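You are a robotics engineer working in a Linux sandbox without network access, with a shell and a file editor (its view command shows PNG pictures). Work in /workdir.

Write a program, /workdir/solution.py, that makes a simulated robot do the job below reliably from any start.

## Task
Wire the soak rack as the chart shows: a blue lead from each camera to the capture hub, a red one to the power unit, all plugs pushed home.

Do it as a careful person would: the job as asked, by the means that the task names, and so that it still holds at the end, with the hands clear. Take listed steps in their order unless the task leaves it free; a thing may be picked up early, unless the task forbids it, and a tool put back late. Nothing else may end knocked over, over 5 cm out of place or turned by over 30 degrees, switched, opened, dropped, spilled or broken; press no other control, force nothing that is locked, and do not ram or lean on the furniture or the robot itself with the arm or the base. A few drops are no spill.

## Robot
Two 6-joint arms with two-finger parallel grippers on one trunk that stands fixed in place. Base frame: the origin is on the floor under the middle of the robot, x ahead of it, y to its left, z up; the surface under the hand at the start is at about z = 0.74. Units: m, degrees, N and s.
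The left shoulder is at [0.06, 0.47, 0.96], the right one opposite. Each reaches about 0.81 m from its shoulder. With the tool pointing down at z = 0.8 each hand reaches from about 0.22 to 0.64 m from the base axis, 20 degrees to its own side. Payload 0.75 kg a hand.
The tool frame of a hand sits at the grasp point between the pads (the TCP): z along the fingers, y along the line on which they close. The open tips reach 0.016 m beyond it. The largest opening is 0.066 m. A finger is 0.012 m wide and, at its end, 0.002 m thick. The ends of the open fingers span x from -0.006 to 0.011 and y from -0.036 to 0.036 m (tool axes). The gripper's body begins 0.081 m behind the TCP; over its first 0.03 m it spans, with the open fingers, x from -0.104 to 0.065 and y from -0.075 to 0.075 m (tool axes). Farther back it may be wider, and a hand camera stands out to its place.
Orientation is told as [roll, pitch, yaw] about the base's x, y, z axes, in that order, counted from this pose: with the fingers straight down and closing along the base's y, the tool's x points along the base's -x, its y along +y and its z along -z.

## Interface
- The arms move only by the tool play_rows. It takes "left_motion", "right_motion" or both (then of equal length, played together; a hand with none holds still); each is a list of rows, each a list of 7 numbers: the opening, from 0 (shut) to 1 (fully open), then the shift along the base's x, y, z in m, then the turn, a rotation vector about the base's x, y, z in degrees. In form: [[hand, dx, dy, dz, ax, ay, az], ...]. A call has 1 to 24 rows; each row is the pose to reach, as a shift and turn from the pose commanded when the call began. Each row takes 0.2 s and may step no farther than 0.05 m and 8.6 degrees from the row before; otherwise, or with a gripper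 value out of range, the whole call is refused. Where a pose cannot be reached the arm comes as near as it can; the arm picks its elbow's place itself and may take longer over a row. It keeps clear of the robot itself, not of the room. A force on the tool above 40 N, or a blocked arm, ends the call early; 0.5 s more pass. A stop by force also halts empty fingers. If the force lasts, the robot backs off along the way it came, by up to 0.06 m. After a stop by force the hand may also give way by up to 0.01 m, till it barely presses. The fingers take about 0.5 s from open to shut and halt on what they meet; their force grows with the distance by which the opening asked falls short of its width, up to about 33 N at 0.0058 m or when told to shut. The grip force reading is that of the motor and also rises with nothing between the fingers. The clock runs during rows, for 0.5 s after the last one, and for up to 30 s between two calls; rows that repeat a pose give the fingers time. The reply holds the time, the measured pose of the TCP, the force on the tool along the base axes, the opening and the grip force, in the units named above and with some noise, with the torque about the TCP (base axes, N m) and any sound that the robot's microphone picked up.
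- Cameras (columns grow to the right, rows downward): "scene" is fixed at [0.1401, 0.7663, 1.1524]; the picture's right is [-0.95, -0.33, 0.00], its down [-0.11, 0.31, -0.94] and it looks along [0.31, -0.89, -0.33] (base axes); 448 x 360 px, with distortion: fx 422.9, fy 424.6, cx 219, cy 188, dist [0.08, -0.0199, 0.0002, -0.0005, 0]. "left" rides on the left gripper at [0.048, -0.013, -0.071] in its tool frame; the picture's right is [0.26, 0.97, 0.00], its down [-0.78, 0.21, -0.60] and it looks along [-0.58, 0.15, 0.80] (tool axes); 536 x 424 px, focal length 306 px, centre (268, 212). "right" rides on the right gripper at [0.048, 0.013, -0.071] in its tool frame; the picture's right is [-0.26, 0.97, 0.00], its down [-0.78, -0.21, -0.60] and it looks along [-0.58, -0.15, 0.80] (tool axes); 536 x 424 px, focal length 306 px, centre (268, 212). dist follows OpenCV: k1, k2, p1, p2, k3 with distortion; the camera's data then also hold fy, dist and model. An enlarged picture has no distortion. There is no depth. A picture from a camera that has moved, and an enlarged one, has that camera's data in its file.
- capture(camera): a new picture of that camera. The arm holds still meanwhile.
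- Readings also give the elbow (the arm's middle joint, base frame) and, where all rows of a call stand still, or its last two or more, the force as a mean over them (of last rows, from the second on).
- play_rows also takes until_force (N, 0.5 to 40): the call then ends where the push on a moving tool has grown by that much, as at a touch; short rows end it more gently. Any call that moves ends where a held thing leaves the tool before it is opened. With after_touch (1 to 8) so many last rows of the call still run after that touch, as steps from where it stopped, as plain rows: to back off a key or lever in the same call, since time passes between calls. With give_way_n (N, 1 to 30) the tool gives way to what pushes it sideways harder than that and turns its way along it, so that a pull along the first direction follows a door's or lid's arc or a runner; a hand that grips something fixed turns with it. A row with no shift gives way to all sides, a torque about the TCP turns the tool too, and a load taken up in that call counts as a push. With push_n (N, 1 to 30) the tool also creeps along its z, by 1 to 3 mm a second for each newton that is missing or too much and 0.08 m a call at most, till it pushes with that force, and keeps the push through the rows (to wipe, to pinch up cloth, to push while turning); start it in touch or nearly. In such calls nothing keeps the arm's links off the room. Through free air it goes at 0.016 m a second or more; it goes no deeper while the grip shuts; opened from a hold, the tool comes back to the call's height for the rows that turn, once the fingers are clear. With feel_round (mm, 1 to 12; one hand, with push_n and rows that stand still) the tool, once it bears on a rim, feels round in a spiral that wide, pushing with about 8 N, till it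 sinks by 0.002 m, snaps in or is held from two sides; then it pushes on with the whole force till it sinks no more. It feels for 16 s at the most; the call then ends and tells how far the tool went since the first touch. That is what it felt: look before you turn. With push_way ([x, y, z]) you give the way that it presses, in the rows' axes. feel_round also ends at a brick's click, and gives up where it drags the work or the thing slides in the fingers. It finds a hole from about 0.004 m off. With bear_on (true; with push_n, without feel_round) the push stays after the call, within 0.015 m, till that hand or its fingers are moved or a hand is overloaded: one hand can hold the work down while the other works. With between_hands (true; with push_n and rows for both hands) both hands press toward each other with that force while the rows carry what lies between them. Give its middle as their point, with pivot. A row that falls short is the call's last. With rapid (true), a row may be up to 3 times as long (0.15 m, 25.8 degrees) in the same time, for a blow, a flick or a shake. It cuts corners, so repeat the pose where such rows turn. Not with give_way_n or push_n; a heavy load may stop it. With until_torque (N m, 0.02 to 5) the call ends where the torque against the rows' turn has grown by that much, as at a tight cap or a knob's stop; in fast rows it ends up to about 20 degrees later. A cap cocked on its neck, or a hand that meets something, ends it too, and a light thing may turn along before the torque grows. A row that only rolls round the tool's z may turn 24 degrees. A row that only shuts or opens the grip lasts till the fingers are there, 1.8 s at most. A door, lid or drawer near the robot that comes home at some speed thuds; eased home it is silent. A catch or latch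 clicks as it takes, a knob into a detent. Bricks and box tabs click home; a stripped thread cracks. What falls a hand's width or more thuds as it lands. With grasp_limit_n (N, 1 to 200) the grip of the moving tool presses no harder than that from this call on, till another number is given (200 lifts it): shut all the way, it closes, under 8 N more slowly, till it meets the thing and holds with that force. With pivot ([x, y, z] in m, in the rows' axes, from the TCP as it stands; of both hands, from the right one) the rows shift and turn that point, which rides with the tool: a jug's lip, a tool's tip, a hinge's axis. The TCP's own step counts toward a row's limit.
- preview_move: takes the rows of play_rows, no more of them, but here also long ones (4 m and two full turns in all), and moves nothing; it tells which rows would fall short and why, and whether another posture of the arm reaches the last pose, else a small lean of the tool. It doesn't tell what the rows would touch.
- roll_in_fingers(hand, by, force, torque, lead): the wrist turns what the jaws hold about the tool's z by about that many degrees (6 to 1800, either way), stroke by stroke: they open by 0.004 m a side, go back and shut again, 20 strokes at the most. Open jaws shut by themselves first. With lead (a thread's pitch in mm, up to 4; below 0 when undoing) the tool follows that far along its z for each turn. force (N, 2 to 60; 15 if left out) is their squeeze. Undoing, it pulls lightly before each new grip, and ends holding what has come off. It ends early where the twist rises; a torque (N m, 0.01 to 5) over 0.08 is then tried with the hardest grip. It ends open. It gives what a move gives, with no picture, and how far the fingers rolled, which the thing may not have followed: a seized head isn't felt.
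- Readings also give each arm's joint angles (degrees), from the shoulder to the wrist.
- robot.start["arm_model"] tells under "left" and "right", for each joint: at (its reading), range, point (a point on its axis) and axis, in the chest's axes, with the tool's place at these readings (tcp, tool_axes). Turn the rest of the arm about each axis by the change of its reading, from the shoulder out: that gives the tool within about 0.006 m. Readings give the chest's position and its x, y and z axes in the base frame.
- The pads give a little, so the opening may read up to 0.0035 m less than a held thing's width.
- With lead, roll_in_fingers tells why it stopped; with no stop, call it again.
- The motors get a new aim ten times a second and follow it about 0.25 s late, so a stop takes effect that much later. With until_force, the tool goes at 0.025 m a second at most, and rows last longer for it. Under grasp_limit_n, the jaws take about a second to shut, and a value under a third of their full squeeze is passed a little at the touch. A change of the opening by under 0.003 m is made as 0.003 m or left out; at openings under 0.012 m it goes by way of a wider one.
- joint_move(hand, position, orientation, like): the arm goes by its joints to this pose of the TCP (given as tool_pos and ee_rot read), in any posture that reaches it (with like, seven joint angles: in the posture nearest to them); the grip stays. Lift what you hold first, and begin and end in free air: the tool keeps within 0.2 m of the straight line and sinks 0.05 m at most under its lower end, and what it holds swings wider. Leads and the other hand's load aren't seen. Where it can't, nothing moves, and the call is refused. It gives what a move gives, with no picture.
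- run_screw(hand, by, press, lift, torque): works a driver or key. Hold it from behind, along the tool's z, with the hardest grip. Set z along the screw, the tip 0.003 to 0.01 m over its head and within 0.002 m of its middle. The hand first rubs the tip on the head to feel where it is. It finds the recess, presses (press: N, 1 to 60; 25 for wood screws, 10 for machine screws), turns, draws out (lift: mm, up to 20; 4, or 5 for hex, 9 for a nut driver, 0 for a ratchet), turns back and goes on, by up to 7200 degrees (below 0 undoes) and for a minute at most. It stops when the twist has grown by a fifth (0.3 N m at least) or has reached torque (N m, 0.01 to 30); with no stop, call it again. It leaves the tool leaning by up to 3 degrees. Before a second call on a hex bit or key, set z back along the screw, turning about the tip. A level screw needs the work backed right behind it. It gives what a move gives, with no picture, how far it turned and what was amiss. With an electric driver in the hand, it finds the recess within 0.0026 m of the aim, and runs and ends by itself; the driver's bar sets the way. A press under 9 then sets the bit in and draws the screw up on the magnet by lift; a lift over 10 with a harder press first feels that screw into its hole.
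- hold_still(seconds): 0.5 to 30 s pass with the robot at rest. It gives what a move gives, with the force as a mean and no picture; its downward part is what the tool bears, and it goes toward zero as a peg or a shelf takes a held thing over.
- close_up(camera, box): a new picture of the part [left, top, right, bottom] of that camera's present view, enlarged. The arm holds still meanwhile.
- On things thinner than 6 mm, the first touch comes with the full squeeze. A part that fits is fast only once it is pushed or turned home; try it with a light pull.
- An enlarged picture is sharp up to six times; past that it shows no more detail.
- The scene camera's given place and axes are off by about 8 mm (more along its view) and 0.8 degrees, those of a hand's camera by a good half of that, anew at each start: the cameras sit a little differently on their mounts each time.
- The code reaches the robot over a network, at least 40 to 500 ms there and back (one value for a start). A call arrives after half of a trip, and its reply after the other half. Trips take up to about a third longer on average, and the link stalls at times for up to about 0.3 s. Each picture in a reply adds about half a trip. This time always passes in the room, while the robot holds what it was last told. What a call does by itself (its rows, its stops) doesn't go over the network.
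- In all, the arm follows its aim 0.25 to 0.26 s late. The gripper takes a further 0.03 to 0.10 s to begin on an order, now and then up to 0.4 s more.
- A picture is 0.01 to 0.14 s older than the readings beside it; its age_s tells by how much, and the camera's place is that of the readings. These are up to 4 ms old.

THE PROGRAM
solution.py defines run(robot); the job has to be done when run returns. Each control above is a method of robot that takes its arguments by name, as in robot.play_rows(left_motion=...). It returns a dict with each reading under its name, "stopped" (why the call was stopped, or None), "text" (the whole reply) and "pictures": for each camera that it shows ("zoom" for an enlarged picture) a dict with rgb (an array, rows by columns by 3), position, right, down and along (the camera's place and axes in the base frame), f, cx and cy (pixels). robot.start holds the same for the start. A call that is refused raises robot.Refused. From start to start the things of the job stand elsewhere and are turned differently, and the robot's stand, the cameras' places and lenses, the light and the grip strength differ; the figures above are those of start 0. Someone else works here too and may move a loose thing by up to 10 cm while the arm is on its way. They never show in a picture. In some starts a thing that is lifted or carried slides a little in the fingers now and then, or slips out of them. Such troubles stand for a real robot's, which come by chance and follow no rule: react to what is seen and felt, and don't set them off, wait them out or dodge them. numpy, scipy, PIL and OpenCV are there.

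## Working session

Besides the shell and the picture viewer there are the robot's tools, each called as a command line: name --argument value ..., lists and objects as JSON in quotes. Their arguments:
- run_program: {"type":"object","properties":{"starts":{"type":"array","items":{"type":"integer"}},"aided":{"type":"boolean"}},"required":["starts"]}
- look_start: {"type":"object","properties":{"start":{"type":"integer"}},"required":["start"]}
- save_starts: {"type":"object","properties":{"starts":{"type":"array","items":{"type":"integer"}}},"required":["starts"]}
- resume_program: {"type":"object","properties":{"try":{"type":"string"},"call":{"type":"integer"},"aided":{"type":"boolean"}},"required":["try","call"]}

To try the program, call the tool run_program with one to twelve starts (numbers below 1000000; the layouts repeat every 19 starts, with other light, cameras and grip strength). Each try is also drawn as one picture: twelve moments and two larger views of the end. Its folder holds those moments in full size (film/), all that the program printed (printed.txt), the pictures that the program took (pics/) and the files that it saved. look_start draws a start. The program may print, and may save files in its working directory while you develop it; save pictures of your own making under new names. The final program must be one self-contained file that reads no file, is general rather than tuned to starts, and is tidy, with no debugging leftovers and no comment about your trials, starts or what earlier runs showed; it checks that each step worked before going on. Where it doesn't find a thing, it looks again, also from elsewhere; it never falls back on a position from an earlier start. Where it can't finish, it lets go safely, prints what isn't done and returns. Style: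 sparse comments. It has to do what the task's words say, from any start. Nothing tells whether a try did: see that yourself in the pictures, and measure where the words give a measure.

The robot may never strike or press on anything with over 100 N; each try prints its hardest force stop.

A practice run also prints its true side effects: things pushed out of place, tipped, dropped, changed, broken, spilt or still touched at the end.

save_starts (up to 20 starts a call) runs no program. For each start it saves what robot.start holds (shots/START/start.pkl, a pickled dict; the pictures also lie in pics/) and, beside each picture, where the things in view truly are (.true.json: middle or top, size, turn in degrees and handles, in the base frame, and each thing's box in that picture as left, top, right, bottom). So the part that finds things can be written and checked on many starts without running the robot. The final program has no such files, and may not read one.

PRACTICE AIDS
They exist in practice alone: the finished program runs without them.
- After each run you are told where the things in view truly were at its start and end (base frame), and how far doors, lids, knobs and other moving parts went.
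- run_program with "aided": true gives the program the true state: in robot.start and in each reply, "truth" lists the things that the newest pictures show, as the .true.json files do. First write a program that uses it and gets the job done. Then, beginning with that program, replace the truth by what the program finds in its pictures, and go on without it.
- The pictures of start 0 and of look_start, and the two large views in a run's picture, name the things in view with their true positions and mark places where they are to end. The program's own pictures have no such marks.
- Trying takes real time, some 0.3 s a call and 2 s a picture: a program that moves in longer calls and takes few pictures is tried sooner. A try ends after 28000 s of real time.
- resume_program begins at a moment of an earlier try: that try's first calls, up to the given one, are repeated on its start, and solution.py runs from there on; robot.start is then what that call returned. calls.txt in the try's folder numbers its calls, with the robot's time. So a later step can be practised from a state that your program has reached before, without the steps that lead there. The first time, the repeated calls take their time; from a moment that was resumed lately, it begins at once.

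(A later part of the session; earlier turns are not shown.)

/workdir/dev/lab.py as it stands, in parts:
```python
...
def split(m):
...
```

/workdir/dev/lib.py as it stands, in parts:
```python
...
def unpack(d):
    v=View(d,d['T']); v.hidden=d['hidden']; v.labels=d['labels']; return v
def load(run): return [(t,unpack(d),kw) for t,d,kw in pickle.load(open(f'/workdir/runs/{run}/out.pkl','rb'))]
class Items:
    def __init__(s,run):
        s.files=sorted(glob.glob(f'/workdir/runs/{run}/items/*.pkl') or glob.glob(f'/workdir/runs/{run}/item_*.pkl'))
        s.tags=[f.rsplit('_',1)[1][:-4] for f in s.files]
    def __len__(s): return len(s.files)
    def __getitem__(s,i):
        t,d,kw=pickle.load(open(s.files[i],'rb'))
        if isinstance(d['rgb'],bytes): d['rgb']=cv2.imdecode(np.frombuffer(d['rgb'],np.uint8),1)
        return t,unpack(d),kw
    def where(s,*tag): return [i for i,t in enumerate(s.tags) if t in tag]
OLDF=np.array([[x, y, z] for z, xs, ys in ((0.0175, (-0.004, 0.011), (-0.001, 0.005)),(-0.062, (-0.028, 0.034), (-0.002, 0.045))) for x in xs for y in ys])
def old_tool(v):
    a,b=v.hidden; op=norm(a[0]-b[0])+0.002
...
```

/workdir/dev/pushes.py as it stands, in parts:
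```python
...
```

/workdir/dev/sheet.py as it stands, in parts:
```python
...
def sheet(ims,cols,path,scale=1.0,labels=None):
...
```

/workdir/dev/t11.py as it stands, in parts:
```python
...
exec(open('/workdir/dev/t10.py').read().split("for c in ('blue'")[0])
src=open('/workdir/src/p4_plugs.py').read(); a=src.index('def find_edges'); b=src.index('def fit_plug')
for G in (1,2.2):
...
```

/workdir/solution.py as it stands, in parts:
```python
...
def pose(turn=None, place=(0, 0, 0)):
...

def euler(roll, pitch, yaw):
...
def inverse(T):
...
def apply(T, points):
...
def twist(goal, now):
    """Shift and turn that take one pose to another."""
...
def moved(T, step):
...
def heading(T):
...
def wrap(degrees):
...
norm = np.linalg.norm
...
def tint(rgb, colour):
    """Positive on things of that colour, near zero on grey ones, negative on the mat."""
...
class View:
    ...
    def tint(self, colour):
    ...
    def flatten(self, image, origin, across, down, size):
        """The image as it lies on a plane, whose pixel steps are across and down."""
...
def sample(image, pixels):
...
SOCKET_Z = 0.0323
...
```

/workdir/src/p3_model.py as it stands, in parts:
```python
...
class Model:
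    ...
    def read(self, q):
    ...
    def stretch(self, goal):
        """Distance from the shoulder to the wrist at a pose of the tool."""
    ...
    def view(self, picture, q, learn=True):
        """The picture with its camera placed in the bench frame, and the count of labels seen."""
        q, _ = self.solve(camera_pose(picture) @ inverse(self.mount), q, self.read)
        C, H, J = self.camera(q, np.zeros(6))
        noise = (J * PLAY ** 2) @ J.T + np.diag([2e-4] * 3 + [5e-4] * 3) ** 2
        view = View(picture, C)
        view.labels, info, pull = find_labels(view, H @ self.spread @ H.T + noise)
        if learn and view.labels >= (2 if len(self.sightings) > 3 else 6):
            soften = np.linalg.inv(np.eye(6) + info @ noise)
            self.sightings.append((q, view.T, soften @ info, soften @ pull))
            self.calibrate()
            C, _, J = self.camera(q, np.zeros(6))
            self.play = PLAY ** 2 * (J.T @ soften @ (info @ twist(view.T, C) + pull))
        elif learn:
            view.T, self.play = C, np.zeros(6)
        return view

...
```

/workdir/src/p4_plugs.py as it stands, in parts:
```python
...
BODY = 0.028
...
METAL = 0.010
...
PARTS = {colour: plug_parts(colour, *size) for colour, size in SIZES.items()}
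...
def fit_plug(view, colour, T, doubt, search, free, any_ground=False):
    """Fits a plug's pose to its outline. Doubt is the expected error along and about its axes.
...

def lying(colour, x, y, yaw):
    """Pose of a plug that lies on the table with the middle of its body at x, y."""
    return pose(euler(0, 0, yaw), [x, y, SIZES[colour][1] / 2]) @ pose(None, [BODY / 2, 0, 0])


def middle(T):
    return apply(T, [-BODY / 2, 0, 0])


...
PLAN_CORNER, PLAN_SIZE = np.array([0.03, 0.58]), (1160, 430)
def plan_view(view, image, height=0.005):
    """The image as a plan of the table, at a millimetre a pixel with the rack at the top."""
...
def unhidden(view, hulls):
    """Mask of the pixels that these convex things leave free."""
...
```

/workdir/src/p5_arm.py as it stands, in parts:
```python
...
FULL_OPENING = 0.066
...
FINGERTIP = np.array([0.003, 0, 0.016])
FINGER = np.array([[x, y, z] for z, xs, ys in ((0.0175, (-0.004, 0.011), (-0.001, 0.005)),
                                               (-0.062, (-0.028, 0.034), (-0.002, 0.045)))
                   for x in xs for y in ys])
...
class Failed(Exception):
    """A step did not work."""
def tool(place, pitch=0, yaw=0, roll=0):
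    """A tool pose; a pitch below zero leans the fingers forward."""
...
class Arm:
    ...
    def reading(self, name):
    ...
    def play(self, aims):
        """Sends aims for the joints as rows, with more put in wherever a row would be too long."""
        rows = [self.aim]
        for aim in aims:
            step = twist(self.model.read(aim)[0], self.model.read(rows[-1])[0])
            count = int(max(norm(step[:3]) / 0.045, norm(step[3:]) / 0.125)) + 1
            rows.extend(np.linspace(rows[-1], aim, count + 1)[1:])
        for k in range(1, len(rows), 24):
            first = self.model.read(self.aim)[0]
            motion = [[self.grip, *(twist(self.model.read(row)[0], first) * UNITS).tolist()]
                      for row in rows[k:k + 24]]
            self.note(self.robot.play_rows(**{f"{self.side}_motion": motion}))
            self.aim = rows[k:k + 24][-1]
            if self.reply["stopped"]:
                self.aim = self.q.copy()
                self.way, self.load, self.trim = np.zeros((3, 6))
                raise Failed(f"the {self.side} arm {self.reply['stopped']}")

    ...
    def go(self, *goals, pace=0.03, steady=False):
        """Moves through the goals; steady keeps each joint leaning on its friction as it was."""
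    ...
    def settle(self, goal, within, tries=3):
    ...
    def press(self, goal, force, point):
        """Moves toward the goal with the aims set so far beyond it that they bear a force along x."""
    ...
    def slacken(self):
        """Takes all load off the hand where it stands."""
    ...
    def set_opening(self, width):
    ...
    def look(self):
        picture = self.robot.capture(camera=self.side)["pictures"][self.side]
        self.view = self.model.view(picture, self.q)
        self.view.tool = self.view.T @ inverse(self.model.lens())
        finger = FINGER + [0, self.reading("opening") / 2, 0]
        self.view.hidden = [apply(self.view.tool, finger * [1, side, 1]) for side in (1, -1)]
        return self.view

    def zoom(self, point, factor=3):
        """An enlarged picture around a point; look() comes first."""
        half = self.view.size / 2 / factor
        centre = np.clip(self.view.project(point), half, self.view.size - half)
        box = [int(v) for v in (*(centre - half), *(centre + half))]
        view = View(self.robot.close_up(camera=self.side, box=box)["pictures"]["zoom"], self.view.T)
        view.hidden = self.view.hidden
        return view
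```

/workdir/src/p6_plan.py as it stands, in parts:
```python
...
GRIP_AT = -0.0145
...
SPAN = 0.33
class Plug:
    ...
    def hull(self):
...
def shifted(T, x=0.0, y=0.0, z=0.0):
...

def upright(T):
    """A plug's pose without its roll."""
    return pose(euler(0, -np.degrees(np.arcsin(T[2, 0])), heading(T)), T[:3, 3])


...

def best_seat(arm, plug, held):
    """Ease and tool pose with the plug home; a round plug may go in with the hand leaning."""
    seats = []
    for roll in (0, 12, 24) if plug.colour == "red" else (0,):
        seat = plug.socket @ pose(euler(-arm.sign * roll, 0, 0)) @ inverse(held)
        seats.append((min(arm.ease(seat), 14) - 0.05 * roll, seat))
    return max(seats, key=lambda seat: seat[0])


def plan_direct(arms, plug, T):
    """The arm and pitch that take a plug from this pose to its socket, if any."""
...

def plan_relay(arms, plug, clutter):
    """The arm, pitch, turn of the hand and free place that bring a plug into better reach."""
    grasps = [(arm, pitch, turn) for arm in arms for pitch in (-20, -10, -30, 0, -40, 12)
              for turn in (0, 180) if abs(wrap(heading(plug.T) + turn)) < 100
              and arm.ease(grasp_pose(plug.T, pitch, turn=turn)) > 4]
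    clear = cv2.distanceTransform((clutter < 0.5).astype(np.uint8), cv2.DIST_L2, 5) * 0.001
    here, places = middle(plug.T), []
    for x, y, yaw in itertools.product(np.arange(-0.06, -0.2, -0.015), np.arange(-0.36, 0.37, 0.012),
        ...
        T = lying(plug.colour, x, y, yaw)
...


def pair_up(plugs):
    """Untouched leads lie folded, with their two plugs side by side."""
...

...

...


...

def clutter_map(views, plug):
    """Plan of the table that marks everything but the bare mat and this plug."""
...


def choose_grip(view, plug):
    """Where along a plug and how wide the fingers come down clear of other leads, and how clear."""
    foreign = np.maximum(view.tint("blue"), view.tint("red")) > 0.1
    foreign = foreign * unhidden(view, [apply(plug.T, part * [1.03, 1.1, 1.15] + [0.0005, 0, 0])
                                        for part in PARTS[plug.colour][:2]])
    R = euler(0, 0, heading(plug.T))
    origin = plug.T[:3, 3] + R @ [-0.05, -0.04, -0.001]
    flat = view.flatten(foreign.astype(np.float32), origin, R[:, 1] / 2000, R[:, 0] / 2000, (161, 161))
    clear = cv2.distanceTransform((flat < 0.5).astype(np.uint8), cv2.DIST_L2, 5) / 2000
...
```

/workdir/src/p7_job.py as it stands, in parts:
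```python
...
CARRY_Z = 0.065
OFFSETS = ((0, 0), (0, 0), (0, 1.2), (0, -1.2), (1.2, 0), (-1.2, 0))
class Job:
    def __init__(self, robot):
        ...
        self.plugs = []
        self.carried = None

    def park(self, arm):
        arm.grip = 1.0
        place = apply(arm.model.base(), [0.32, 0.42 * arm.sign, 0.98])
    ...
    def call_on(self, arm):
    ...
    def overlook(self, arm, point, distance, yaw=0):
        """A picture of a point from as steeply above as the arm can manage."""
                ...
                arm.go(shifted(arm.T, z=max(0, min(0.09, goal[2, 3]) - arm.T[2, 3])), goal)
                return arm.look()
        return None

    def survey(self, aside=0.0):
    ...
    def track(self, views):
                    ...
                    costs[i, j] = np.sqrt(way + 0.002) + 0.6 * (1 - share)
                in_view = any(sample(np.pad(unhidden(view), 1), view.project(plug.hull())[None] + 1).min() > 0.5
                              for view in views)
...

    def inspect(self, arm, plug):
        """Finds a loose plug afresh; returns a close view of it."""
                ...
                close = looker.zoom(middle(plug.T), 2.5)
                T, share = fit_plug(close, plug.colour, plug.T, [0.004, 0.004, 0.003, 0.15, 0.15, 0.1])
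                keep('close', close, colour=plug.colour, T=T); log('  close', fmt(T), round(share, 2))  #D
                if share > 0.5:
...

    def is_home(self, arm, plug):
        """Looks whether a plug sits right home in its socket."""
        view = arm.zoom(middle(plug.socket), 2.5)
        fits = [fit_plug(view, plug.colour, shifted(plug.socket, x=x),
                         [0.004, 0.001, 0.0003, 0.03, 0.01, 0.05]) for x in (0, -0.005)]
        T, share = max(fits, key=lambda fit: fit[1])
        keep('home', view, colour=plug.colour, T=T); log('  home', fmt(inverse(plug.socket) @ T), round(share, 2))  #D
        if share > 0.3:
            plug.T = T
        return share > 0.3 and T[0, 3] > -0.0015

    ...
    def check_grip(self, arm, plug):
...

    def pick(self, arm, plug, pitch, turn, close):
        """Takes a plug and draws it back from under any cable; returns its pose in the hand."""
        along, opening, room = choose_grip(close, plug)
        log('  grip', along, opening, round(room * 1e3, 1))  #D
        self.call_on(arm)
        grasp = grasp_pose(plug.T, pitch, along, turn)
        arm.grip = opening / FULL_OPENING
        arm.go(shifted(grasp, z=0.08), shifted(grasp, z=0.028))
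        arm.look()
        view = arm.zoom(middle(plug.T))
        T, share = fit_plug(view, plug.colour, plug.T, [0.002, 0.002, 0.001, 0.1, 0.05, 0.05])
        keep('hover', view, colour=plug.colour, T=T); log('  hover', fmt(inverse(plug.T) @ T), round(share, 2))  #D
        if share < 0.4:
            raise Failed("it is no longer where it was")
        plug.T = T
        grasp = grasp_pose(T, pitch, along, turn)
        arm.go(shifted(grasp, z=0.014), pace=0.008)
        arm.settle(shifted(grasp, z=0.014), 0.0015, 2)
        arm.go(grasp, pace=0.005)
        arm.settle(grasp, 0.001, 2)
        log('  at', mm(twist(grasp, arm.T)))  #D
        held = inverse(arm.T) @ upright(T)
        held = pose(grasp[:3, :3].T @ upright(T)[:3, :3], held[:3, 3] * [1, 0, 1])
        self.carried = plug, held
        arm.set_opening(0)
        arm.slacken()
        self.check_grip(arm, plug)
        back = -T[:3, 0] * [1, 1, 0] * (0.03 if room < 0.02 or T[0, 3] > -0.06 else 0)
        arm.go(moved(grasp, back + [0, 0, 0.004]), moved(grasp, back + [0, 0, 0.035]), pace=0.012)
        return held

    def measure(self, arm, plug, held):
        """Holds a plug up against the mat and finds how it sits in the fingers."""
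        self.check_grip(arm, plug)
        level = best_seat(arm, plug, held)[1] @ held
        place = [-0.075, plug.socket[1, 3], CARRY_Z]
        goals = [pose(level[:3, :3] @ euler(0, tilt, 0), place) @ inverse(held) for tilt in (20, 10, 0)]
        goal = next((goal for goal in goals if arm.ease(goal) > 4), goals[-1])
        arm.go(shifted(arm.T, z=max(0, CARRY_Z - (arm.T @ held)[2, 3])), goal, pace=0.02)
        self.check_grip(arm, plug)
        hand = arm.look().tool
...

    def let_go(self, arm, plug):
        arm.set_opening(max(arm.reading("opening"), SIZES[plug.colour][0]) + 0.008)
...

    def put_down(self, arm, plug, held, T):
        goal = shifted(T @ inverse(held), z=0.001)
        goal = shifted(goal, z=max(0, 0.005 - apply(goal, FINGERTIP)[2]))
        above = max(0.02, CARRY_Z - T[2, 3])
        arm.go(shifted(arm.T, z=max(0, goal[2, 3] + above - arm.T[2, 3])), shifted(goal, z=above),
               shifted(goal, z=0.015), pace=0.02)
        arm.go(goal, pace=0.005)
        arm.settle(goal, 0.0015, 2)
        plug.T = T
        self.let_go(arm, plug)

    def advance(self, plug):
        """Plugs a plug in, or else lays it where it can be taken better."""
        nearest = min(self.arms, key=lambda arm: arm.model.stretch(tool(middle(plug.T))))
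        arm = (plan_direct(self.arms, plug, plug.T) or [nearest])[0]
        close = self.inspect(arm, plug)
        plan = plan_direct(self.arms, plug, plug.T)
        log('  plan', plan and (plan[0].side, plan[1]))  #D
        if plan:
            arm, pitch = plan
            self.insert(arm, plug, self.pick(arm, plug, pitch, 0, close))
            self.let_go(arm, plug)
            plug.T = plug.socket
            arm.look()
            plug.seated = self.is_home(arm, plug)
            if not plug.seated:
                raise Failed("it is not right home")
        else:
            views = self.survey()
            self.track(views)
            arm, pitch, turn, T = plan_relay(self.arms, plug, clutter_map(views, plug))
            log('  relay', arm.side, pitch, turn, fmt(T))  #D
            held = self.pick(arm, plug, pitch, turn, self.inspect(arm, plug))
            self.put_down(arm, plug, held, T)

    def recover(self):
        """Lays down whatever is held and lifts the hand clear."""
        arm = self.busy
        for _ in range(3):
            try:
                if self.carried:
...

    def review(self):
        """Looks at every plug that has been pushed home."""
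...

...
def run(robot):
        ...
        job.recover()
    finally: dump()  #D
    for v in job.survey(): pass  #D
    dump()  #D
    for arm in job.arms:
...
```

```bash
cd /workdir; python3 - <<'E'
p='src/p5_arm.py'; s=open(p).read()
a=s.index('FINGER = np'); b=s.index('BOXES =')
s=s[:a]+'''FINGER = np.array([[x, y, z] for z, xs, ys in ((0.0168, (-0.0035, 0.0095), (0.0, 0.0035)),
                                               (-0.055, (-0.017, 0.021), (0.006, 0.033)))
                   for x in xs for y in ys])
HAND = np.array([[x, y, -0.081] for x in np.linspace(-0.104, 0.065, 7) for y in (-0.075, 0, 0.075)]
                + [(corner + [0, 0.014, 0]) * [1.2, side, 1] for side in (1, -1)
                   for corner in np.vstack(np.linspace(FINGER[:4], FINGER[4:], 5))])
'''+s[b:]
s=s.replace('''        self.view.hidden = [apply(self.view.tool, finger * [1, side, 1]) for side in (1, -1)]
''','''        self.view.fingers = [apply(self.view.tool, finger * [1, side, 1])
                             for side in (-self.sign, self.sign)]  # the nearer one first
''').replace("view.hidden = self.view.hidden","view.tool, view.fingers = self.view.tool, self.view.fingers")
s=s.replace('''            if self.reply["stopped"]:
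''','''            if 'heard' in self.reply['text']: log('      ', [l for l in self.reply['text'].splitlines() if l.startswith('heard')])  #D
            if self.reply["stopped"]:
                log('      STOP', self.reply['stopped'][:70], fmt(self.T), self.reading('ft_force'))  #D
''')
open(p,'w').write(s)

p='src/p3_model.py'; s=open(p).read()
s=s.replace('''        if learn and view.labels >= (2 if len(self.sightings) > 3 else 6):''','''        if learn and view.labels >= (1 if len(self.sightings) > 3 else 6):''')
open(p,'w').write(s)

p='src/p4_plugs.py'; s=open(p).read()
s=s.replace('''def lying(colour''','''def best_fit(view, colour, guesses, doubt, fingers):
    """The best fit in a close view from these guesses, each a shift and turn about the middle."""
    free, best = unhidden(view, fingers), (None, -1)
    for T in guesses:
        best = max(best, fit_plug(view, colour, T, doubt, 0.003, free, True), key=lambda fit: fit[1])
        if best[1] > 0.9:
            break
    return best


def varied(T, x=0, z=0, roll=0, pitch=0):
    """A plug's pose shifted and turned about its middle."""
    centre = pose(None, [-BODY / 2, 0, 0])
    return T @ centre @ pose(euler(roll, pitch, 0), [x, 0, z]) @ inverse(centre)


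def lying(colour''').replace("The best fit in a close view from these guesses, each a shift and turn about the middle.","The best fit in a close view from these first guesses.")
s=s.replace('''def middle(T):''','''def roll_of(T):
    return (np.degrees(np.arctan2(T[2, 1], T[2, 2])) + 90) % 180 - 90


def middle(T):''')
open(p,'w').write(s)

p='src/p6_plan.py'; s=open(p).read()
a=s.index('def upright'); b=s.index('def best_seat')
s=s[:a]+'''def upright(T, roll=0):
    """A plug's pose with another roll."""
    return pose(euler(roll, -np.degrees(np.arcsin(T[2, 0])), heading(T)), T[:3, 3])


def grasp_pose(T, pitch, along=GRIP_AT, turn=0, roll=0):
    """Takes a plug by its sides, with the fingertips level with its underside."""
    R = euler(roll, 0, heading(T)) @ tool([0, 0, 0], pitch, turn)[:3, :3]
    tip = apply(T, [along, 0, 0])
    floor = 0.0008 + 0.014 * abs(np.sin(np.radians(roll)))
    tip = tip + euler(roll, 0, heading(T))[:, 2] * max(-0.0052, floor - tip[2])
    tip[2] += 0.0053 * abs(np.sin(np.radians(pitch)))
    return pose(R, tip - R @ FINGERTIP)


'''+s[b:]
a=s.index('def plan_relay'); b=s.index('def pair_up')
s=s[:a]+'''def free_places(arms, plug, clutter, yaws=(0, 25, -25)):
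    """Places to lay a plug, free and near ones first, from where it can go on even if it swings."""
    clear = cv2.distanceTransform((clutter < 0.5).astype(np.uint8), cv2.DIST_L2, 5) * 0.001
    here, places = middle(plug.T), []
    for x, y, yaw in itertools.product(np.arange(-0.06, -0.2, -0.015), np.arange(-0.36, 0.37, 0.012), yaws):
        T = lying(plug.colour, x, y, yaw)
        if plug.mate.seated and norm(T[:3, 3] - plug.mate.T[:3, 3]) > SPAN:
            continue
        cells = (PLAN_CORNER - apply(T, [[-0.026, 0, 0], [-0.014, 0, 0], [0.004, 0, 0]])[:, :2]) * 1000
        crowding = max(0, 0.022 - clear[tuple(cells.astype(int).T)].min())
        places.append((20 * crowding + norm(middle(T) - here) + 0.001 * abs(yaw), x, y, yaw))
    for swings in ((0, 35, -35), (0,)):
        for _, x, y, yaw in sorted(places):
            if abs(yaw) > 80 or all(plan_direct(arms, plug, lying(plug.colour, x, y, yaw + swing))
                                    for swing in swings):
                yield lying(plug.colour, x, y, yaw)


def plan_relay(arms, plug, clutter):
    """The arm, pitch, turn of the hand and free place that bring a plug into better reach."""
    grasps = [(arm, pitch, turn) for turn in (0, 180) for pitch in (-20, -10, -30, 0, -40, 12)
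              for arm in arms if abs(wrap(heading(plug.T) + turn)) < 100
              and arm.ease(grasp_pose(plug.T, pitch, turn=turn)) > 4]
    for turn, yaws in ((0, (0, 25, -25)), (180, (85, -85))):
        options = [grasp[:2] for grasp in grasps if grasp[2] == turn]
        for T in free_places(arms, plug, clutter, yaws) if options else ():
            for arm, pitch in options:
                if arm.ease(grasp_pose(T, pitch, turn=turn)) > 4:
                    return arm, pitch, turn, T
    raise Failed("it lies out of reach")


'''+s[b:]
a=s.index('def clutter_map'); b=s.index('def choose_grip')
s=s[:a]+'''def coloured(view):
    return np.maximum(tint(view.smooth, "blue"), tint(view.smooth, "red")) > 0.09


def clutter_map(views, plug):
    """Plan of the table that marks all but the bare mat and this plug; later views count most."""
    clutter = np.zeros(PLAN_SIZE[::-1], np.float32)
    for view in views:
        free = unhidden(view, view.fingers)
        marked = plan_view(view, free * coloured(view) * unhidden(view, [plug.hull()]))
        clutter = np.where(plan_view(view, free) > 0.9, marked, clutter)
    return clutter


'''+s[b:]
s=s.replace('''    foreign = np.maximum(view.tint("blue"), view.tint("red")) > 0.1
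    foreign = foreign * unhidden(view, [apply(plug.T, part * [1.03, 1.1, 1.15] + [0.0005, 0, 0])
                                        for part in PARTS[plug.colour][:2]])
''','''    own = [apply(plug.T, part * [1.03, 1.1, 1.15] + [0.0005, 0, 0]) for part in PARTS[plug.colour][:2]]
    foreign = coloured(view) * unhidden(view, own + view.fingers)
''').replace("view.flatten(foreign.astype(np.float32), origin","view.flatten(foreign, origin")
open(p,'w').write(s)

p='src/p7_job.py'; s=open(p).read()
s=s.replace('''        self.carried = None

    def park''','''        self.carried = None
        self.views = []

    def park''')
s=s.replace('''                return arm.look()
        return None
''','''                self.views = self.views[-30:] + [arm.look()]
                return self.views[-1]
        return None
''')
s=s.replace("sample(np.pad(unhidden(view), 1), view","sample(np.pad(unhidden(view, view.fingers), 1), view")
s=s.replace('''                T, share = fit_plug(close, plug.colour, plug.T, [0.004, 0.004, 0.003, 0.15, 0.15, 0.1])
''','''                rolls = (0, 30, -30, 60, -60, 90) if plug.colour == "blue" else (0,)
                guesses = [varied(plug.T, z=z, roll=roll) for z in (0, 0.004) for roll in rolls]
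                T, share = best_fit(close, plug.colour, guesses, [0.004, 0.004, 0.002, 0.2, 0.1, 0.1],
                                    close.fingers)
''')
a=s.index('        fits = [fit_plug(view, plug.colour, shifted'); b=s.index("        keep('home'")
s=s[:a]+'''        T, share = best_fit(view, plug.colour, [shifted(plug.socket, x=x) for x in (0, -0.004, -0.008)],
                            [0.004, 0.001, 0.0003, 0.03, 0.01, 0.05], view.fingers)
'''+s[b:]
s=s.replace('''        if share > 0.3:
            plug.T = T
        return share > 0.3 and T[0, 3] > -0.0015''','''        if share > 0.45:
            plug.T = T
        return share > 0.45 and T[0, 3] > -0.0012''')
a=s.index('    def pick('); b=s.index('    def let_go')
s=s[:a]+'''    def pick(self, arm, plug, pitch, turn, close):
        """Takes a plug and draws it back from under any cable; returns its pose in the hand."""
        along, opening, room = choose_grip(close, plug)
        log('  grip', round(along * 1e3), round(opening * 1e3), round(room * 1e3, 1))  #D
        self.call_on(arm)
        grasp = grasp_pose(plug.T, pitch, along, turn)
        arm.grip = opening / FULL_OPENING
        arm.go(shifted(grasp, z=0.08), shifted(grasp, z=0.028))
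        arm.look()
        view = arm.zoom(middle(plug.T))
        T, share = best_fit(view, plug.colour, [plug.T], [0.002, 0.002, 0.001, 0.1, 0.05, 0.05], view.fingers)
        keep('hover', view, colour=plug.colour, T=T); log('  hover', fmt(inverse(plug.T) @ T), round(share, 2))  #D
        if share < 0.45:
            raise Failed("it is no longer where it was")
        plug.T = T
        roll = np.clip(roll_of(T), -30, 30) * (plug.colour == "blue" and abs(roll_of(T)) > 12)
        grasp = grasp_pose(T, pitch, along, turn, roll)
        arm.go(shifted(grasp, z=0.014), pace=0.008)
        arm.settle(shifted(grasp, z=0.014), 0.0015, 2)
        arm.go(grasp, pace=0.005)
        arm.settle(grasp, 0.001, 2)
        log('  at', mm(twist(grasp, arm.T)), roll)  #D
        held = pose(grasp[:3, :3].T @ upright(T, roll)[:3, :3], (inverse(arm.T) @ T)[:3, 3] * [1, 0, 1])
        self.carried = plug, held
        arm.set_opening(0)
        arm.slacken()
        self.check_grip(arm, plug)
        back = -T[:3, 0] * [1, 1, 0] * (0.03 if room < 0.02 or T[0, 3] > -0.06 else 0)
        arm.go(moved(grasp, back + [0, 0, 0.004]), moved(grasp, back + [0, 0, 0.035]), pace=0.012)
        return held

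    def measure(self, arm, plug, held):
        """Finds how a plug sits in the fingers."""
        self.check_grip(arm, plug)
        hand = arm.look().tool
        view = arm.zoom(middle(hand @ held))
        guesses = [varied(hand @ held, x, z, 0, pitch) for x, z, pitch in
                   itertools.product((0, -0.005, 0.005), (0, -0.003, 0.003), (0, 12, -12, 24, -24))]
        T, share = best_fit(view, plug.colour, guesses, [0.003, 0.001, 0.003, 0.02, 0.15, 0.015],
                            view.fingers[:1])
        keep('held', view, colour=plug.colour, T=T); log('  held', fmt(inverse(hand @ held) @ T), round(share, 2), 'labels', arm.view.labels, 'play', np.degrees(arm.model.play), 'tip in plug', apply(inverse(T) @ hand, FINGERTIP) * 1e3)  #D
        if share < 0.55:
            raise Failed("it could not be made out in the fingers")
        self.carried = plug, inverse(hand) @ T
        return self.carried[1]

    def line_up(self, arm, plug, held):
        """Brings a plug in front of its socket; returns its pose in the hand and the tool's seat."""
        seat = best_seat(arm, plug, held)[1]
        for _ in range(4):
            arm.go(shifted(seat, x=-METAL - 0.022), pace=0.012)
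            arm.lean([1, 0, 0])
            arm.go(shifted(seat, x=-METAL - 0.016), pace=0.004, steady=True)
            held = self.measure(arm, plug, held)
            ease, seat = best_seat(arm, plug, held)
            if ease < 1 or apply(seat, FINGERTIP)[0] > -0.007:
                raise Failed("it sits badly in the fingers")
            error = twist(seat, arm.T)
            log('  lined', mm(error), round(ease))  #D
            if norm(error[1:3]) < 0.004 and norm(error[3:]) < 0.06:
                break
        return held, seat

    def insert(self, arm, plug, held):
        above = shifted(best_seat(arm, plug, held)[1], z=CARRY_Z - SOCKET_Z)
        arm.go(shifted(arm.T, z=max(0, CARRY_Z - (arm.T @ held)[2, 3])), shifted(above, x=-0.06),
               shifted(above, x=-0.036), pace=0.02)
        for dy, dz in OFFSETS:
            self.check_grip(arm, plug)
            held, seat = self.line_up(arm, plug, held)
            if self.push_home(arm, held, shifted(seat, -METAL, dy / 1000, dz / 1000)):
                return
        raise Failed("it did not go into its socket")

    def push_home(self, arm, held, mouth):
        def tip():
            return apply(arm.T @ held, [METAL, 0, 0]) - apply(mouth @ held, [METAL, 0, 0])

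        for depth in (-0.011, -0.007, -0.004, -0.0015, 0.001, 0.003):
            arm.go(shifted(mouth, x=depth), pace=0.003, steady=True)
            log('    step', tip() * 1e3, arm.reading('ft_force'))  #D
        arm.snapped, way = False, arm.way
        # The harder the push, the less is spent on friction, which counts toward the force limit.
        for force, lean in ((3, 1), (6.5, 1), (10, 0.7), (14, 0.4), (17, 0.2), (20, 0), (23, 0)):
            goal = moved(mouth, tip() + [0.0025, 0, 0])
            arm.way = way * lean
            arm.press(goal, force, apply(goal @ held, [METAL, 0, 0]))
            log('    push', force, tip() * 1e3, mm(twist(goal, arm.T))[3:], arm.reading('ft_force'), arm.snapped)  #D
            if (arm.snapped or force >= 10 and tip()[0] < 0.004 or tip()[0] > METAL + 0.004
                    or norm(arm.reading("ft_force")) > 36):
                break
        depth = tip()[0]
        arm.trim = np.zeros(6)
        arm.slacken()
        return depth > METAL - (0.003 if arm.snapped else 0.0005)

'''+s[b:]
a=s.index('    def put_down'); b=s.index('    def review')
s=s[:a]+'''    def put_down(self, arm, plug, held, T):
        goal = shifted(T @ inverse(held), z=0.001)
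        goal = shifted(goal, z=max(0, 0.005 - apply(goal, FINGERTIP)[2]))
        above = max(0.02, CARRY_Z - T[2, 3])
        arm.go(shifted(arm.T, z=max(0, goal[2, 3] + above - arm.T[2, 3])), shifted(goal, z=above),
               shifted(goal, z=0.015), pace=0.02)
        arm.go(goal, pace=0.005)
        arm.settle(goal, 0.0015, 2)
        plug.T = T
        self.let_go(arm, plug)

    def advance(self, plug):
        """Plugs a plug in, or else lays it where it can be taken better."""
        nearest = min(self.arms, key=lambda arm: arm.model.stretch(tool(middle(plug.T))))
        arm = (plan_direct(self.arms, plug, plug.T) or [nearest])[0]
        close = self.inspect(arm, plug)
        plan = plan_direct(self.arms, plug, plug.T)
        log('  plan', plan and (plan[0].side, plan[1]))  #D
        if plan:
            arm, pitch = plan
            self.insert(arm, plug, self.pick(arm, plug, pitch, 0, close))
            self.let_go(arm, plug)
            plug.T = plug.socket
            arm.look()
            plug.seated = self.is_home(arm, plug)
            if not plug.seated:
                raise Failed("it is not right home")
        else:
            arm, _, _, T = plan_relay(self.arms, plug, clutter_map(self.views, plug))
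            self.overlook(arm, middle(T), 0.15)
            arm, pitch, turn, T = plan_relay(self.arms, plug, clutter_map(self.views, plug))
            log('  relay', arm.side, pitch, turn, fmt(T))  #D
            self.put_down(arm, plug, self.pick(arm, plug, pitch, turn, close), T)

    def lay_aside(self, arm, plug, held):
        """Lays a held plug on a free place."""
        x, _, z = middle(arm.T @ held)
        back = shifted(arm.T, x=min(0, -0.075 - x))
        arm.go(back, shifted(back, z=max(0, CARRY_Z - z)), pace=0.012)
        plug.T = arm.T @ held
        for T in free_places(self.arms, plug, clutter_map(self.views + [arm.look()], plug)):
            for tilt in (0, 10, -10, 20, -20):
                if arm.ease(varied(T, pitch=tilt) @ inverse(held)) > 2:
                    return self.put_down(arm, plug, held, varied(T, z=0.0003 * abs(tilt), pitch=tilt))
        self.put_down(arm, plug, held, lying(plug.colour, *middle(plug.T)[:2], heading(plug.T)))

    def recover(self):
        """Lays down whatever is held and lifts the hand clear."""
        arm = self.busy
        for _ in range(3):
            try:
                if self.carried:
                    plug, held = self.carried
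                    T = arm.T @ held
                    if T[2, 3] > 0.014 and arm.reading("opening") > 0.004:
                        self.lay_aside(arm, plug, held)
                    else:
                        plug.T = lying(plug.colour, *middle(T)[:2], heading(T))
                        self.let_go(arm, plug)
                arm.go(shifted(arm.T, x=-0.005, z=max(0, 0.09 - arm.T[2, 3])), pace=0.015)
                return
            except Failed as trouble:
                print("While letting go:", trouble)
        self.carried = None
        arm.set_opening(0.03)

    def wire(self, plug):
        for _ in range(4):
            if plug.seated:
                return
            log('==', plug.name, fmt(plug.T), 't', self.busy.reply['time'], 'pic', len(OUT))  #D
            try:
                self.advance(plug)
            except Failed as trouble:
                print(f"Trying the {plug.name} again: {trouble}")
                log('  FAILED', trouble)  #D
                self.recover()
                count_failure()  #D

'''+s[b:]
s=s.replace('''    finally: dump()  #D
    for v in job.survey(): pass  #D
''','''    except Enough: print('enough')  #D
    finally: dump()  #D
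    for v in job.survey(): pass  #D
''')
open(p,'w').write(s)
E
cat > dev/dbg.py <<'E'


import pickle, time
np.set_printoptions(precision=2,suppress=True,linewidth=220)
def ypr(T):
    R=T[:3,:3]; return np.degrees([np.arctan2(R[2,1],R[2,2]),-np.arcsin(R[2,0]),np.arctan2(R[1,0],R[0,0])])
def fmt(T): return np.r_[T[:3,3]*1e3,ypr(T)].round(1)
def mm(e): return np.asarray(e)*[1e3,1e3,1e3,57.3,57.3,57.3]
def pack(v): return dict(rgb=cv2.imencode('.png',v.rgb)[1].tobytes(),f=v.f,cx=v.centre[0]+.5,cy=v.centre[1]+.5,T=v.T,hidden=v.fingers,tool=v.tool,labels=getattr(v,'labels',-1))
OUT=[]
def keep(tag,v,**kw): OUT.append((tag,pack(v),kw)); return v
def dump(): pickle.dump(OUT,open('out.pkl','wb'))
LOGF=[]
def log(*a):
    if not LOGF: LOGF.append(open('log.txt','w'))
    print(*a,file=LOGF[0],flush=True)
class Enough(Exception): pass
FAILS=[]
def count_failure():
    FAILS.append(1)
    if len(FAILS)>=8: raise Enough()
E
python3 - <<'E'
p='/workdir/dev/lib.py'; s=open(p).read()
s=s.replace("v.hidden=d['hidden'];","v.hidden=v.fingers=d['hidden']; v.tool=d.get('tool');")
a=s.index('class Items'); b=s.index('OLDF')
s=s[:a]+'''class Items:
    def __init__(s,run):
        s.files=sorted(glob.glob(f'/workdir/runs/{run}/items/*.pkl')); s.all=None
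        if s.files: s.tags=[f.rsplit('_',1)[1][:-4] for f in s.files]
        else: s.all=pickle.load(open(f'/workdir/runs/{run}/out.pkl','rb')); s.tags=[o[0].split()[0] for o in s.all]
    def __len__(s): return len(s.tags)
    def __getitem__(s,i):
        t,d,kw=s.all[i] if s.all else pickle.load(open(s.files[i],'rb'))
        if isinstance(d['rgb'],bytes): d=dict(d,rgb=cv2.imdecode(np.frombuffer(d['rgb'],np.uint8),1))
        return t,unpack(d),kw
    def where(s,*tag): return [i for i,t in enumerate(s.tags) if t in tag]
'''+s[b:]
open(p,'w').write(s)
E
./mk.sh dev/dbg.py; grep -n "\.tint(\|\.hidden\|unhidden(view)" src/*.py; python3 -m pyflakes solution.py 2>/dev/null | head
```

```text
(no output)
```

run_program --starts '[0,14,1]'

```text
start 0: the program ran to its end; ended at 1569 s after 837 calls; force stops 1, the hardest at 40 N; side effects: none; picture: runs/013_start0/film.png
truly, at the start (base frame, m): data lead middle [0.278, 0.262, 0.742]; data plug middle [0.39, 0.294, 0.745], turned -85.0 degrees; data plug middle [0.393, 0.246, 0.745], turned -86.0 degrees; data lead middle [0.304, 0.198, 0.743]; data plug middle [0.42, 0.201, 0.745], turned -100.0 degrees; data plug middle [0.412, 0.154, 0.745], turned -101.0 degrees; data lead middle [0.298, 0.092, 0.742]; data plug middle [0.414, 0.105, 0.745], turned -96.0 degrees; data plug middle [0.409, 0.057, 0.745], turned -96.0 degrees; data lead middle [0.352, -0.014, 0.742]; data plug middle [0.464, 0.018, 0.745], turned -86.0 degrees; data plug middle [0.467, -0.03, 0.745], turned -86.0 degrees; power lead middle [0.311, -0.1, 0.742]; power plug middle [0.426, -0.081, 0.746], turned -92.0 degrees; power plug middle [0.424, -0.128, 0.746], turned -92.0 degrees; power lead middle [0.289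, -0.199, 0.742]
truly, at the end (base frame, m): data lead middle [0.437, 0.082, 0.764]; data plug middle [0.519, 0.163, 0.772], turned -90.0 degrees; data plug middle [0.519, 0.062, 0.772], turned -90.0 degrees; data lead middle [0.436, 0.067, 0.756]; data plug middle [0.518, 0.196, 0.771], turned -86.0 degrees; data plug middle [0.519, -0.078, 0.772], turned -90.0 degrees; data lead middle [0.426, 0.104, 0.754]; data plug middle [0.519, 0.231, 0.772], turned -90.0 degrees; data plug middle [0.519, -0.008, 0.772], turned -90.0 degrees; data lead middle [0.435, -0.009, 0.753]; data plug middle [0.519, 0.129, 0.772], turned -90.0 degrees; data plug middle [0.519, -0.148, 0.772], turned -90.0 degrees; power lead middle [0.434, -0.109, 0.754]; power plug middle [0.519, 0.027, 0.772], turned -87.0 degrees; power plug middle [0.519, -0.249, 0.772], turned -90.0 degrees; power lead middle [0.437, -0.174, 0.758]
Trying the blue plug for hub port 2 again: it is no longer where it was
Trying the blue plug for hub port 2 again: the fingers closed to 0 mm
Trying the red plug for power unit port 4 again: the right arm stopped in row 3 (right hand): the force on the tool passed its limit at 40 N (the readings are from after the stop); the commanded pose is now the measured one
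All the plugs are home.

start 14: the program ran to its end; ended at 1438 s after 907 calls; force stops 2, the hardest at 40 N; side effects: none; picture: runs/013_start14/film.png
truly, at the start (base frame, m): data lead middle [0.379, 0.209, 0.742]; data plug middle [0.492, 0.236, 0.745], turned -88.0 degrees; data plug middle [0.493, 0.188, 0.745], turned -88.0 degrees; data lead middle [0.31, 0.084, 0.742]; data plug middle [0.388, 0.167, 0.745], turned -67.0 degrees; data plug middle [0.42, 0.128, 0.745], turned -59.0 degrees; data lead middle [0.309, 0.056, 0.745]; data plug middle [0.427, 0.07, 0.745], turned -96.0 degrees; data plug middle [0.417, 0.022, 0.745], turned -93.0 degrees; data lead middle [0.335, -0.049, 0.742]; data plug middle [0.446, -0.014, 0.745], turned -84.0 degrees; data plug middle [0.45, -0.062, 0.745], turned -84.0 degrees; power lead middle [0.373, -0.123, 0.742]; power plug middle [0.488, -0.136, 0.746], turned -108.0 degrees; power plug middle [0.473, -0.182, 0.746], turned -108.0 degrees; power lead middle [0.263, -0.199, 0.742]
truly, at the end (base frame, m): data lead middle [0.427, 0.045, 0.764]; data plug middle [0.518, 0.179, 0.772], turned -84.0 degrees; data plug middle [0.519, -0.058, 0.772], turned -90.0 degrees; data lead middle [0.462, 0.047, 0.755]; data plug middle [0.516, 0.045, 0.745], turned -32.0 degrees; data plug middle [0.519, 0.012, 0.772], turned -91.0 degrees; data lead middle [0.434, 0.01, 0.757]; data plug middle [0.519, 0.147, 0.772], turned -89.0 degrees; data plug middle [0.519, -0.128, 0.772], turned -90.0 degrees; data lead middle [0.383, 0.04, 0.748]; data plug middle [0.519, 0.079, 0.772], turned -90.0 degrees; data plug middle [0.452, -0.06, 0.745], turned -110.0 degrees; power lead middle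 [0.433, -0.162, 0.754]; power plug middle [0.519, -0.022, 0.772], turned -89.0 degrees; power plug middle [0.519, -0.299, 0.772], turned -90.0 degrees; power lead middle [0.433, -0.229, 0.76]
Trying the blue plug for camera D again: it lies out of reach
Trying the blue plug for camera D again: it lies out of reach
Trying the blue plug for camera D again: it lies out of reach
Trying the blue plug for camera D again: it lies out of reach
Trying the red plug for power unit port 4 again: the right arm stopped in row 3 (right hand): the force on the tool passed its limit at 40 N (the readings are from after the stop); the commanded pose is now the measured one
Trying the red plug for camera C again: the right arm stopped in row 4 (right hand): the force on the tool passed its limit at 40 N (the readings are from after the stop); the commanded pose is now the measured one
Trying the blue plug for hub port 3 again: it was not found
Trying the blue plug for hub port 3 again: it was not found
enough
Not done: blue plug for hub port 3, blue plug for camera D

start 1: the program ran to its end; ended at 1584 s after 1063 calls; force stops 0; side effects: none; picture: runs/013_start1/film.png
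truly, at the start (base frame, m): data lead middle [0.308, 0.276, 0.742]; data plug middle [0.397, 0.351, 0.745], turned -62.0 degrees; data plug middle [0.419, 0.308, 0.745], turned -62.0 degrees; data lead middle [0.307, 0.203, 0.744]; data plug middle [0.42, 0.239, 0.745], turned -80.0 degrees; data plug middle [0.42, 0.194, 0.745], turned -84.0 degrees; data lead middle [0.336, 0.153, 0.743]; data plug middle [0.453, 0.15, 0.745], turned -101.0 degrees; data plug middle [0.44, 0.103, 0.745], turned -104.0 degrees; data lead middle [0.345, 0.025, 0.742]; data plug middle [0.457, 0.055, 0.745], turned -87.0 degrees; data plug middle [0.46, 0.007, 0.745], turned -87.0 degrees; power lead middle [0.307, -0.053, 0.742]; power plug middle [0.422, -0.035, 0.746], turned -93.0 degrees; power plug middle [0.419, -0.083, 0.746], turned -93.0 degrees; power lead middle [0.366, -0.118, 0.742]
truly, at the end (base frame, m): data lead middle [0.429, 0.139, 0.753]; data plug middle [0.519, 0.213, 0.771], turned -89.0 degrees; data plug middle [0.519, 0.112, 0.772], turned -90.0 degrees; data lead middle [0.446, 0.173, 0.764]; data plug middle [0.519, 0.281, 0.772], turned -90.0 degrees; data plug middle [0.517, 0.047, 0.771], turned -105.0 degrees; data lead middle [0.459, 0.103, 0.763]; data plug middle [0.519, 0.247, 0.772], turned -90.0 degrees; data plug middle [0.507, -0.032, 0.748], turned -163.0 degrees; data lead middle [0.462, 0.109, 0.767]; data plug middle [0.501, 0.182, 0.749], turned -104.0 degrees; data plug middle [0.491, -0.079, 0.763], turned -153.0 degrees; power lead middle [0.434, -0.06, 0.757]; power plug middle [0.519, 0.078, 0.772], turned -90.0 degrees; power plug middle [0.519, -0.199, 0.771], turned -90.0 degrees; power lead middle [0.484, -0.128, 0.756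]
Trying the red plug for power unit port 4 again: it was not found
Trying the red plug for power unit port 4 again: it was not found
Trying the red plug for power unit port 4 again: it was not found
Trying the red plug for power unit port 4 again: it was not found
Trying the blue plug for camera C again: it lies out of reach
Trying the blue plug for camera C again: it lies out of reach
Trying the blue plug for camera C again: it lies out of reach
Trying the blue plug for camera C again: it lies out of reach
enough
Not done: red plug for power unit port 4, blue plug for camera C, blue plug for camera B
```

```bash
cd /workdir; python3 dev/pushes.py 013_start0 013_start14 013_start1 | cut -c1-150; cat > dev/mos.py <<'E'
from lib import *
def mosaic(views,z=0.004):
    acc=np.zeros((*PLAN_SIZE[::-1],3),np.float32); best=np.zeros(PLAN_SIZE[::-1],np.float32)
    for v in views:
        fr=cv2.erode(unhidden(v,v.fingers),np.ones((7,7))); fr[:2]=fr[-2:]=0; fr[:,:2]=fr[:,-2:]=0
        X,Y=np.mgrid[:PLAN_SIZE[1],:PLAN_SIZE[0]]*-0.001+PLAN_CORNER[:,None,None]
        d=np.sqrt((X-v.T[0,3])**2+(Y-v.T[1,3])**2+v.T[2,3]**2)
        w=(plan_view(v,fr,z)>0.99)*(v.T[2,3]/d)**3
        im=plan_view(v,v.rgb,z).astype(np.float32); m=w>best; acc[m]=im[m]; best=np.maximum(best,w)
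    return (255*(acc/255)**0.8).astype(np.uint8)
if __name__=='__main__':
    ims=[];lab=[]
    for run in sys.argv[1:]:
        O=Items(run); S=O.where('survey')
        for sel in (S[:8],S[-8:]):
            ims.append(mosaic([O[i][1] for i in sel])[:360,100:1060]); lab.append(run)
    sheet(ims,2,'/workdir/v/a.png',1,lab)
E
python3 dev/mos.py 013_start0 013_start14 013_start1
```

```text
   8 b b port 4 (1.5 -1.3 0.5) 3:3.4/12 6.5:5.6/18 10:10.3/19* home 0.6
  13 b camera D (2.1 0.4 -0.1) 3:3.4/13 6.5:5.6/14 10:6.7/24 14:11.1/29* home 0.7
  18 r t port 2 (1.4 1.6 -0.1) 3:3.7/15 6.5:5.7/19 10:7.0/27 14:11.1/23* home 0.5
  23 r camera D (1.8 0.9 -0.1) 3:3.3/11 6.5:5.6/19 10:10.7/19* home 0.6
  28 r t port 3 (2.1 0.7 -1.2) 3:4.3/13 6.5:6.7/18 10:10.7/18* home 1.1
  33 r camera B (1.6 0.7 -0.0) 3:3.3/16 6.5:5.5/19 10:10.8/17* home 1.0
  38 r camera A (1.2 1.0 -0.8) 3:3.2/15 6.5:5.3/20 10:6.6/17 14:11.3/24* home 0.5
  43 r t port 1 (1.9 1.4 0.3) 3:3.2/11 6.5:6.1/19 10:10.5/18* home 0.6
  48 b camera B (2.2 -0.7 0.2) 3:3.6/14 6.5:4.7/21 10:6.6/21 14:11.3/14* home 0.2
  53 b b port 1 (1.8 -0.8 0.2) 3:3.2/16 6.5:4.9/20 10:9.2/18* home 0.1
  64 b b port 2 (1.5 -1.7 0.1) 3:3.0/14 6.5:4.9/22 10:10.0/22* home 0.3
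  72 b camera C (2.0 0.5 -0.1) 3:3.4/8 6.5:4.9/14 10:6.0/20 14:10.8/24* home 0.3
  77 b b port 3 (1.1 -0.9 -0.3) 3:2.7/13 6.5:5.2/22 10:10.0/21* home 0.4
  82 b camera A (1.1 -1.3 0.3) 3:3.0/16 6.5:5.2/25 10:10.0/23* home 0.6
  87 r t port 4 (1.6 0.0 -1.6) 3:4.0/18 6.5:5.8/24 10:7.1/27 F (right hand): the force on the
  91 r t port 4 (1.9 1.4 -0.3) 3:3.6/15 6.5:5.3/19 10:6.5/23 14:10.6/19* home 0.5
  96 r camera C (1.8 1.0 -0.0) 3:4.1/16 6.5:6.4/24 10:11.0/23* home 0.8
 117 b b port 1 (1.2 -0.9 -0.5) 3:3.1/12 6.5:5.4/22 10:9.9/23* home 0.1
   8 r t port 1 (1.0 -0.4 -0.4) 3:3.5/11 6.5:6.0/18 10:10.5/21* home 0.9
  13 r camera A (1.1 -0.4 -0.9) 3:3.5/13 6.5:5.7/12 10:10.4/21* home 0.8
  18 r t port 2 (1.1 -0.4 -0.2) 3:3.0/14 6.5:5.5/22 10:9.6/22* home 0.3
  23 r camera D (1.2 -0.9 -0.7) 3:3.4/15 6.5:6.0/23 10:10.8/17* home 0.8
  28 r camera B (1.1 -0.2 -0.5) 3:1.4/11 6.5:5.5/20 10:10.1/20* home 0.8
  33 r t port 3 (0.7 -0.6 -0.7) 3:3.4/17 6.5:8.5/17 10:10.7/28* home 0.7
  38 b b port 2 (2.6 -0.4 0.1) 3:3.0/11 6.5:5.8/20 10:10.9/18* home 0.3
  46 b camera C (1.2 0.5 -0.5) 3:1.4/13 6.5:1.6/24 10:2.2/22
  46 b camera C (1.3 0.2 -0.6) 3:1.4/15 6.5:1.6/23 10:5.8/20 14:10.3/29* home 0.4
  52 b b port 3 (2.3 -0.7 0.0) 3:2.6/11 6.5:2.8/22 10:7.2/21 14:11.8/28* home 0.4
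  57 b camera A (2.0 -0.6 -0.5) 3:2.4/17 6.5:2.4/17 10:2.6/25
  57 b camera A (1.8 0.3 0.2) 3:2.0/13 6.5:2.4/23 10:7.1/9 14:10.9/27* home 0.0
  63 b b port 4 (2.1 -0.8 0.1) 3:2.5/18 6.5:2.7/17 10:3.0/20
  63 b b port 4 (2.3 -0.4 0.1) 3:2.7/13 6.5:3.2/15 10:6.8/15 14:11.3/23* home 0.5
  77 b b port 1 (2.2 -0.7 0.3) 3:2.5/17 6.5:2.8/22 10:6.8/19 14:11.3/20* home 0.2
  85 b camera B (1.4 1.9 -0.1) 3:1.4/13 6.5:1.4/24 10:1.4/28
  85 b camera B (1.5 1.1 -0.4) 3:1.4/13 6.5:1.4/15 10:1.4/20
  85 b camera B (1.8 -0.1 -0.2) 3:1.7/9 6.5:1.8/25 10:5.6/23 14:10.1/28* home 0.5
  92 r t port 4 (1.0 -0.6 -0.5) 3:3.4/15 6.5:5.2/21 10:5.5/32 14:7.9/28 F (right hand): the force on the
  96 r t port 4 (1.5 -0.4 -0.3) 3:3.1/19 6.5:6.1/20 10:9.8/26* home 0.3
 101 r camera C (0.5 0.2 -1.0) 3:2.8/12 6.5:5.3/19 10:6.1/27 14:6.5/31 F (right hand): the force on the
 105 r camera C (1.6 -0.8 -1.4) 3:3.5/12 6.5:5.7/17 10:10.4/20* home 0.1
   8 r t port 4 (2.2 0.1 -0.2) 3:4.1/13 6.5:6.4/20 10:11.1/19* home 0.3
  13 r camera C (2.0 0.2 -0.3) 3:2.5/19 6.5:6.4/8 10:11.5/23* home 0.4
  18 r camera B (0.3 2.4 -1.4) 3:0.6/9 6.5:0.7/21 10:1.2/20
  18 r camera B (1.4 0.3 -0.3) 3:4.4/13 6.5:5.9/18 10:7.1/17 14:11.4/27* home 0.4
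  25 r t port 3 (2.0 0.2 -0.1) 3:4.1/17 6.5:5.8/21 10:7.5/31 14:11.8/28* home 0.6
  30 b b port 2 (0.8 -0.3 -0.1) 3:2.9/21 6.5:5.3/22 10:9.3/17* home 0.3
  38 b camera C (0.1 2.9 -0.8) 3:2.2/22 6.5:2.2/11 10:2.2/27
  38 b camera C (2.1 0.7 -0.6) 3:4.2/18 6.5:6.5/25 10:11.5/9* home 0.7
  44 b b port 1 (1.7 -0.2 -0.2) 3:2.6/14 6.5:4.6/21 10:9.4/17* home 0.2
  49 b camera B (0.9 -0.9 0.2) 3:1.1/21 6.5:1.3/19 10:1.6/25
  49 b camera B (0.7 -1.4 0.3) 3:0.6/11 6.5:0.8/21 10:1.1/31
  49 b camera B (0.6 -1.1 -1.1) 3:0.9/19 6.5:1.4/22 10:1.6/32
  49 b camera B (1.3 -0.5 0.8) 3:1.7/17 6.5:1.4/21 10:2.2/13
  49 b camera B (1.6 -0.7 0.4) 3:2.5/19 6.5:4.9/14 10:6.4/23 14:10.3/31* home 0.5
  59 b b port 3 (1.2 -0.2 0.0) 3:2.7/19 6.5:5.3/18 10:9.5/25* home 0.4
  64 b camera A (0.3 -1.6 -0.6) 3:0.6/17 6.5:0.7/22 10:0.8/25
  64 b camera A (0.8 -0.9 -0.0) 3:1.1/17 6.5:1.2/22 10:1.4/22
  64 b camera A (0.9 -0.5 -0.6) 3:1.2/9 6.5:4.5/19 10:6.0/27 14:10.2/30* home 0.5
  71 b camera D (1.4 2.8 0.3) 3:2.8/14 6.5:2.8/16 10:2.7/17
  71 b camera D (0.6 2.1 0.1) 3:3.3/10 6.5:4.0/21 10:7.1/19 14:12.3/20* home 1.0
  77 b b port 4 (0.9 -0.8 0.0) 3:1.3/24 6.5:1.4/24 10:6.4/19 14:10.7/26* home 0.3
  82 r t port 2 (2.0 0.2 -0.3) 3:3.8/15 6.5:5.6/19 10:6.8/26 14:10.8/27* home 0.1
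  88 r camera D (2.4 -0.3 -0.1) 3:5.0/17 6.5:6.7/20 10:11.9/21* home 0.8
  93 r camera A (0.6 -0.3 -0.1) 3:3.1/18 6.5:5.8/23 10:10.2/23* home 0.8
  98 r t port 1 (1.9 0.0 0.0) 3:4.0/14 6.5:5.7/19 10:10.7/18* home 0.1
 196 b b port 2 (1.9 0.5 -0.0) 3:3.1/13 6.5:5.2/20 10:9.8/22* home 0.4
```

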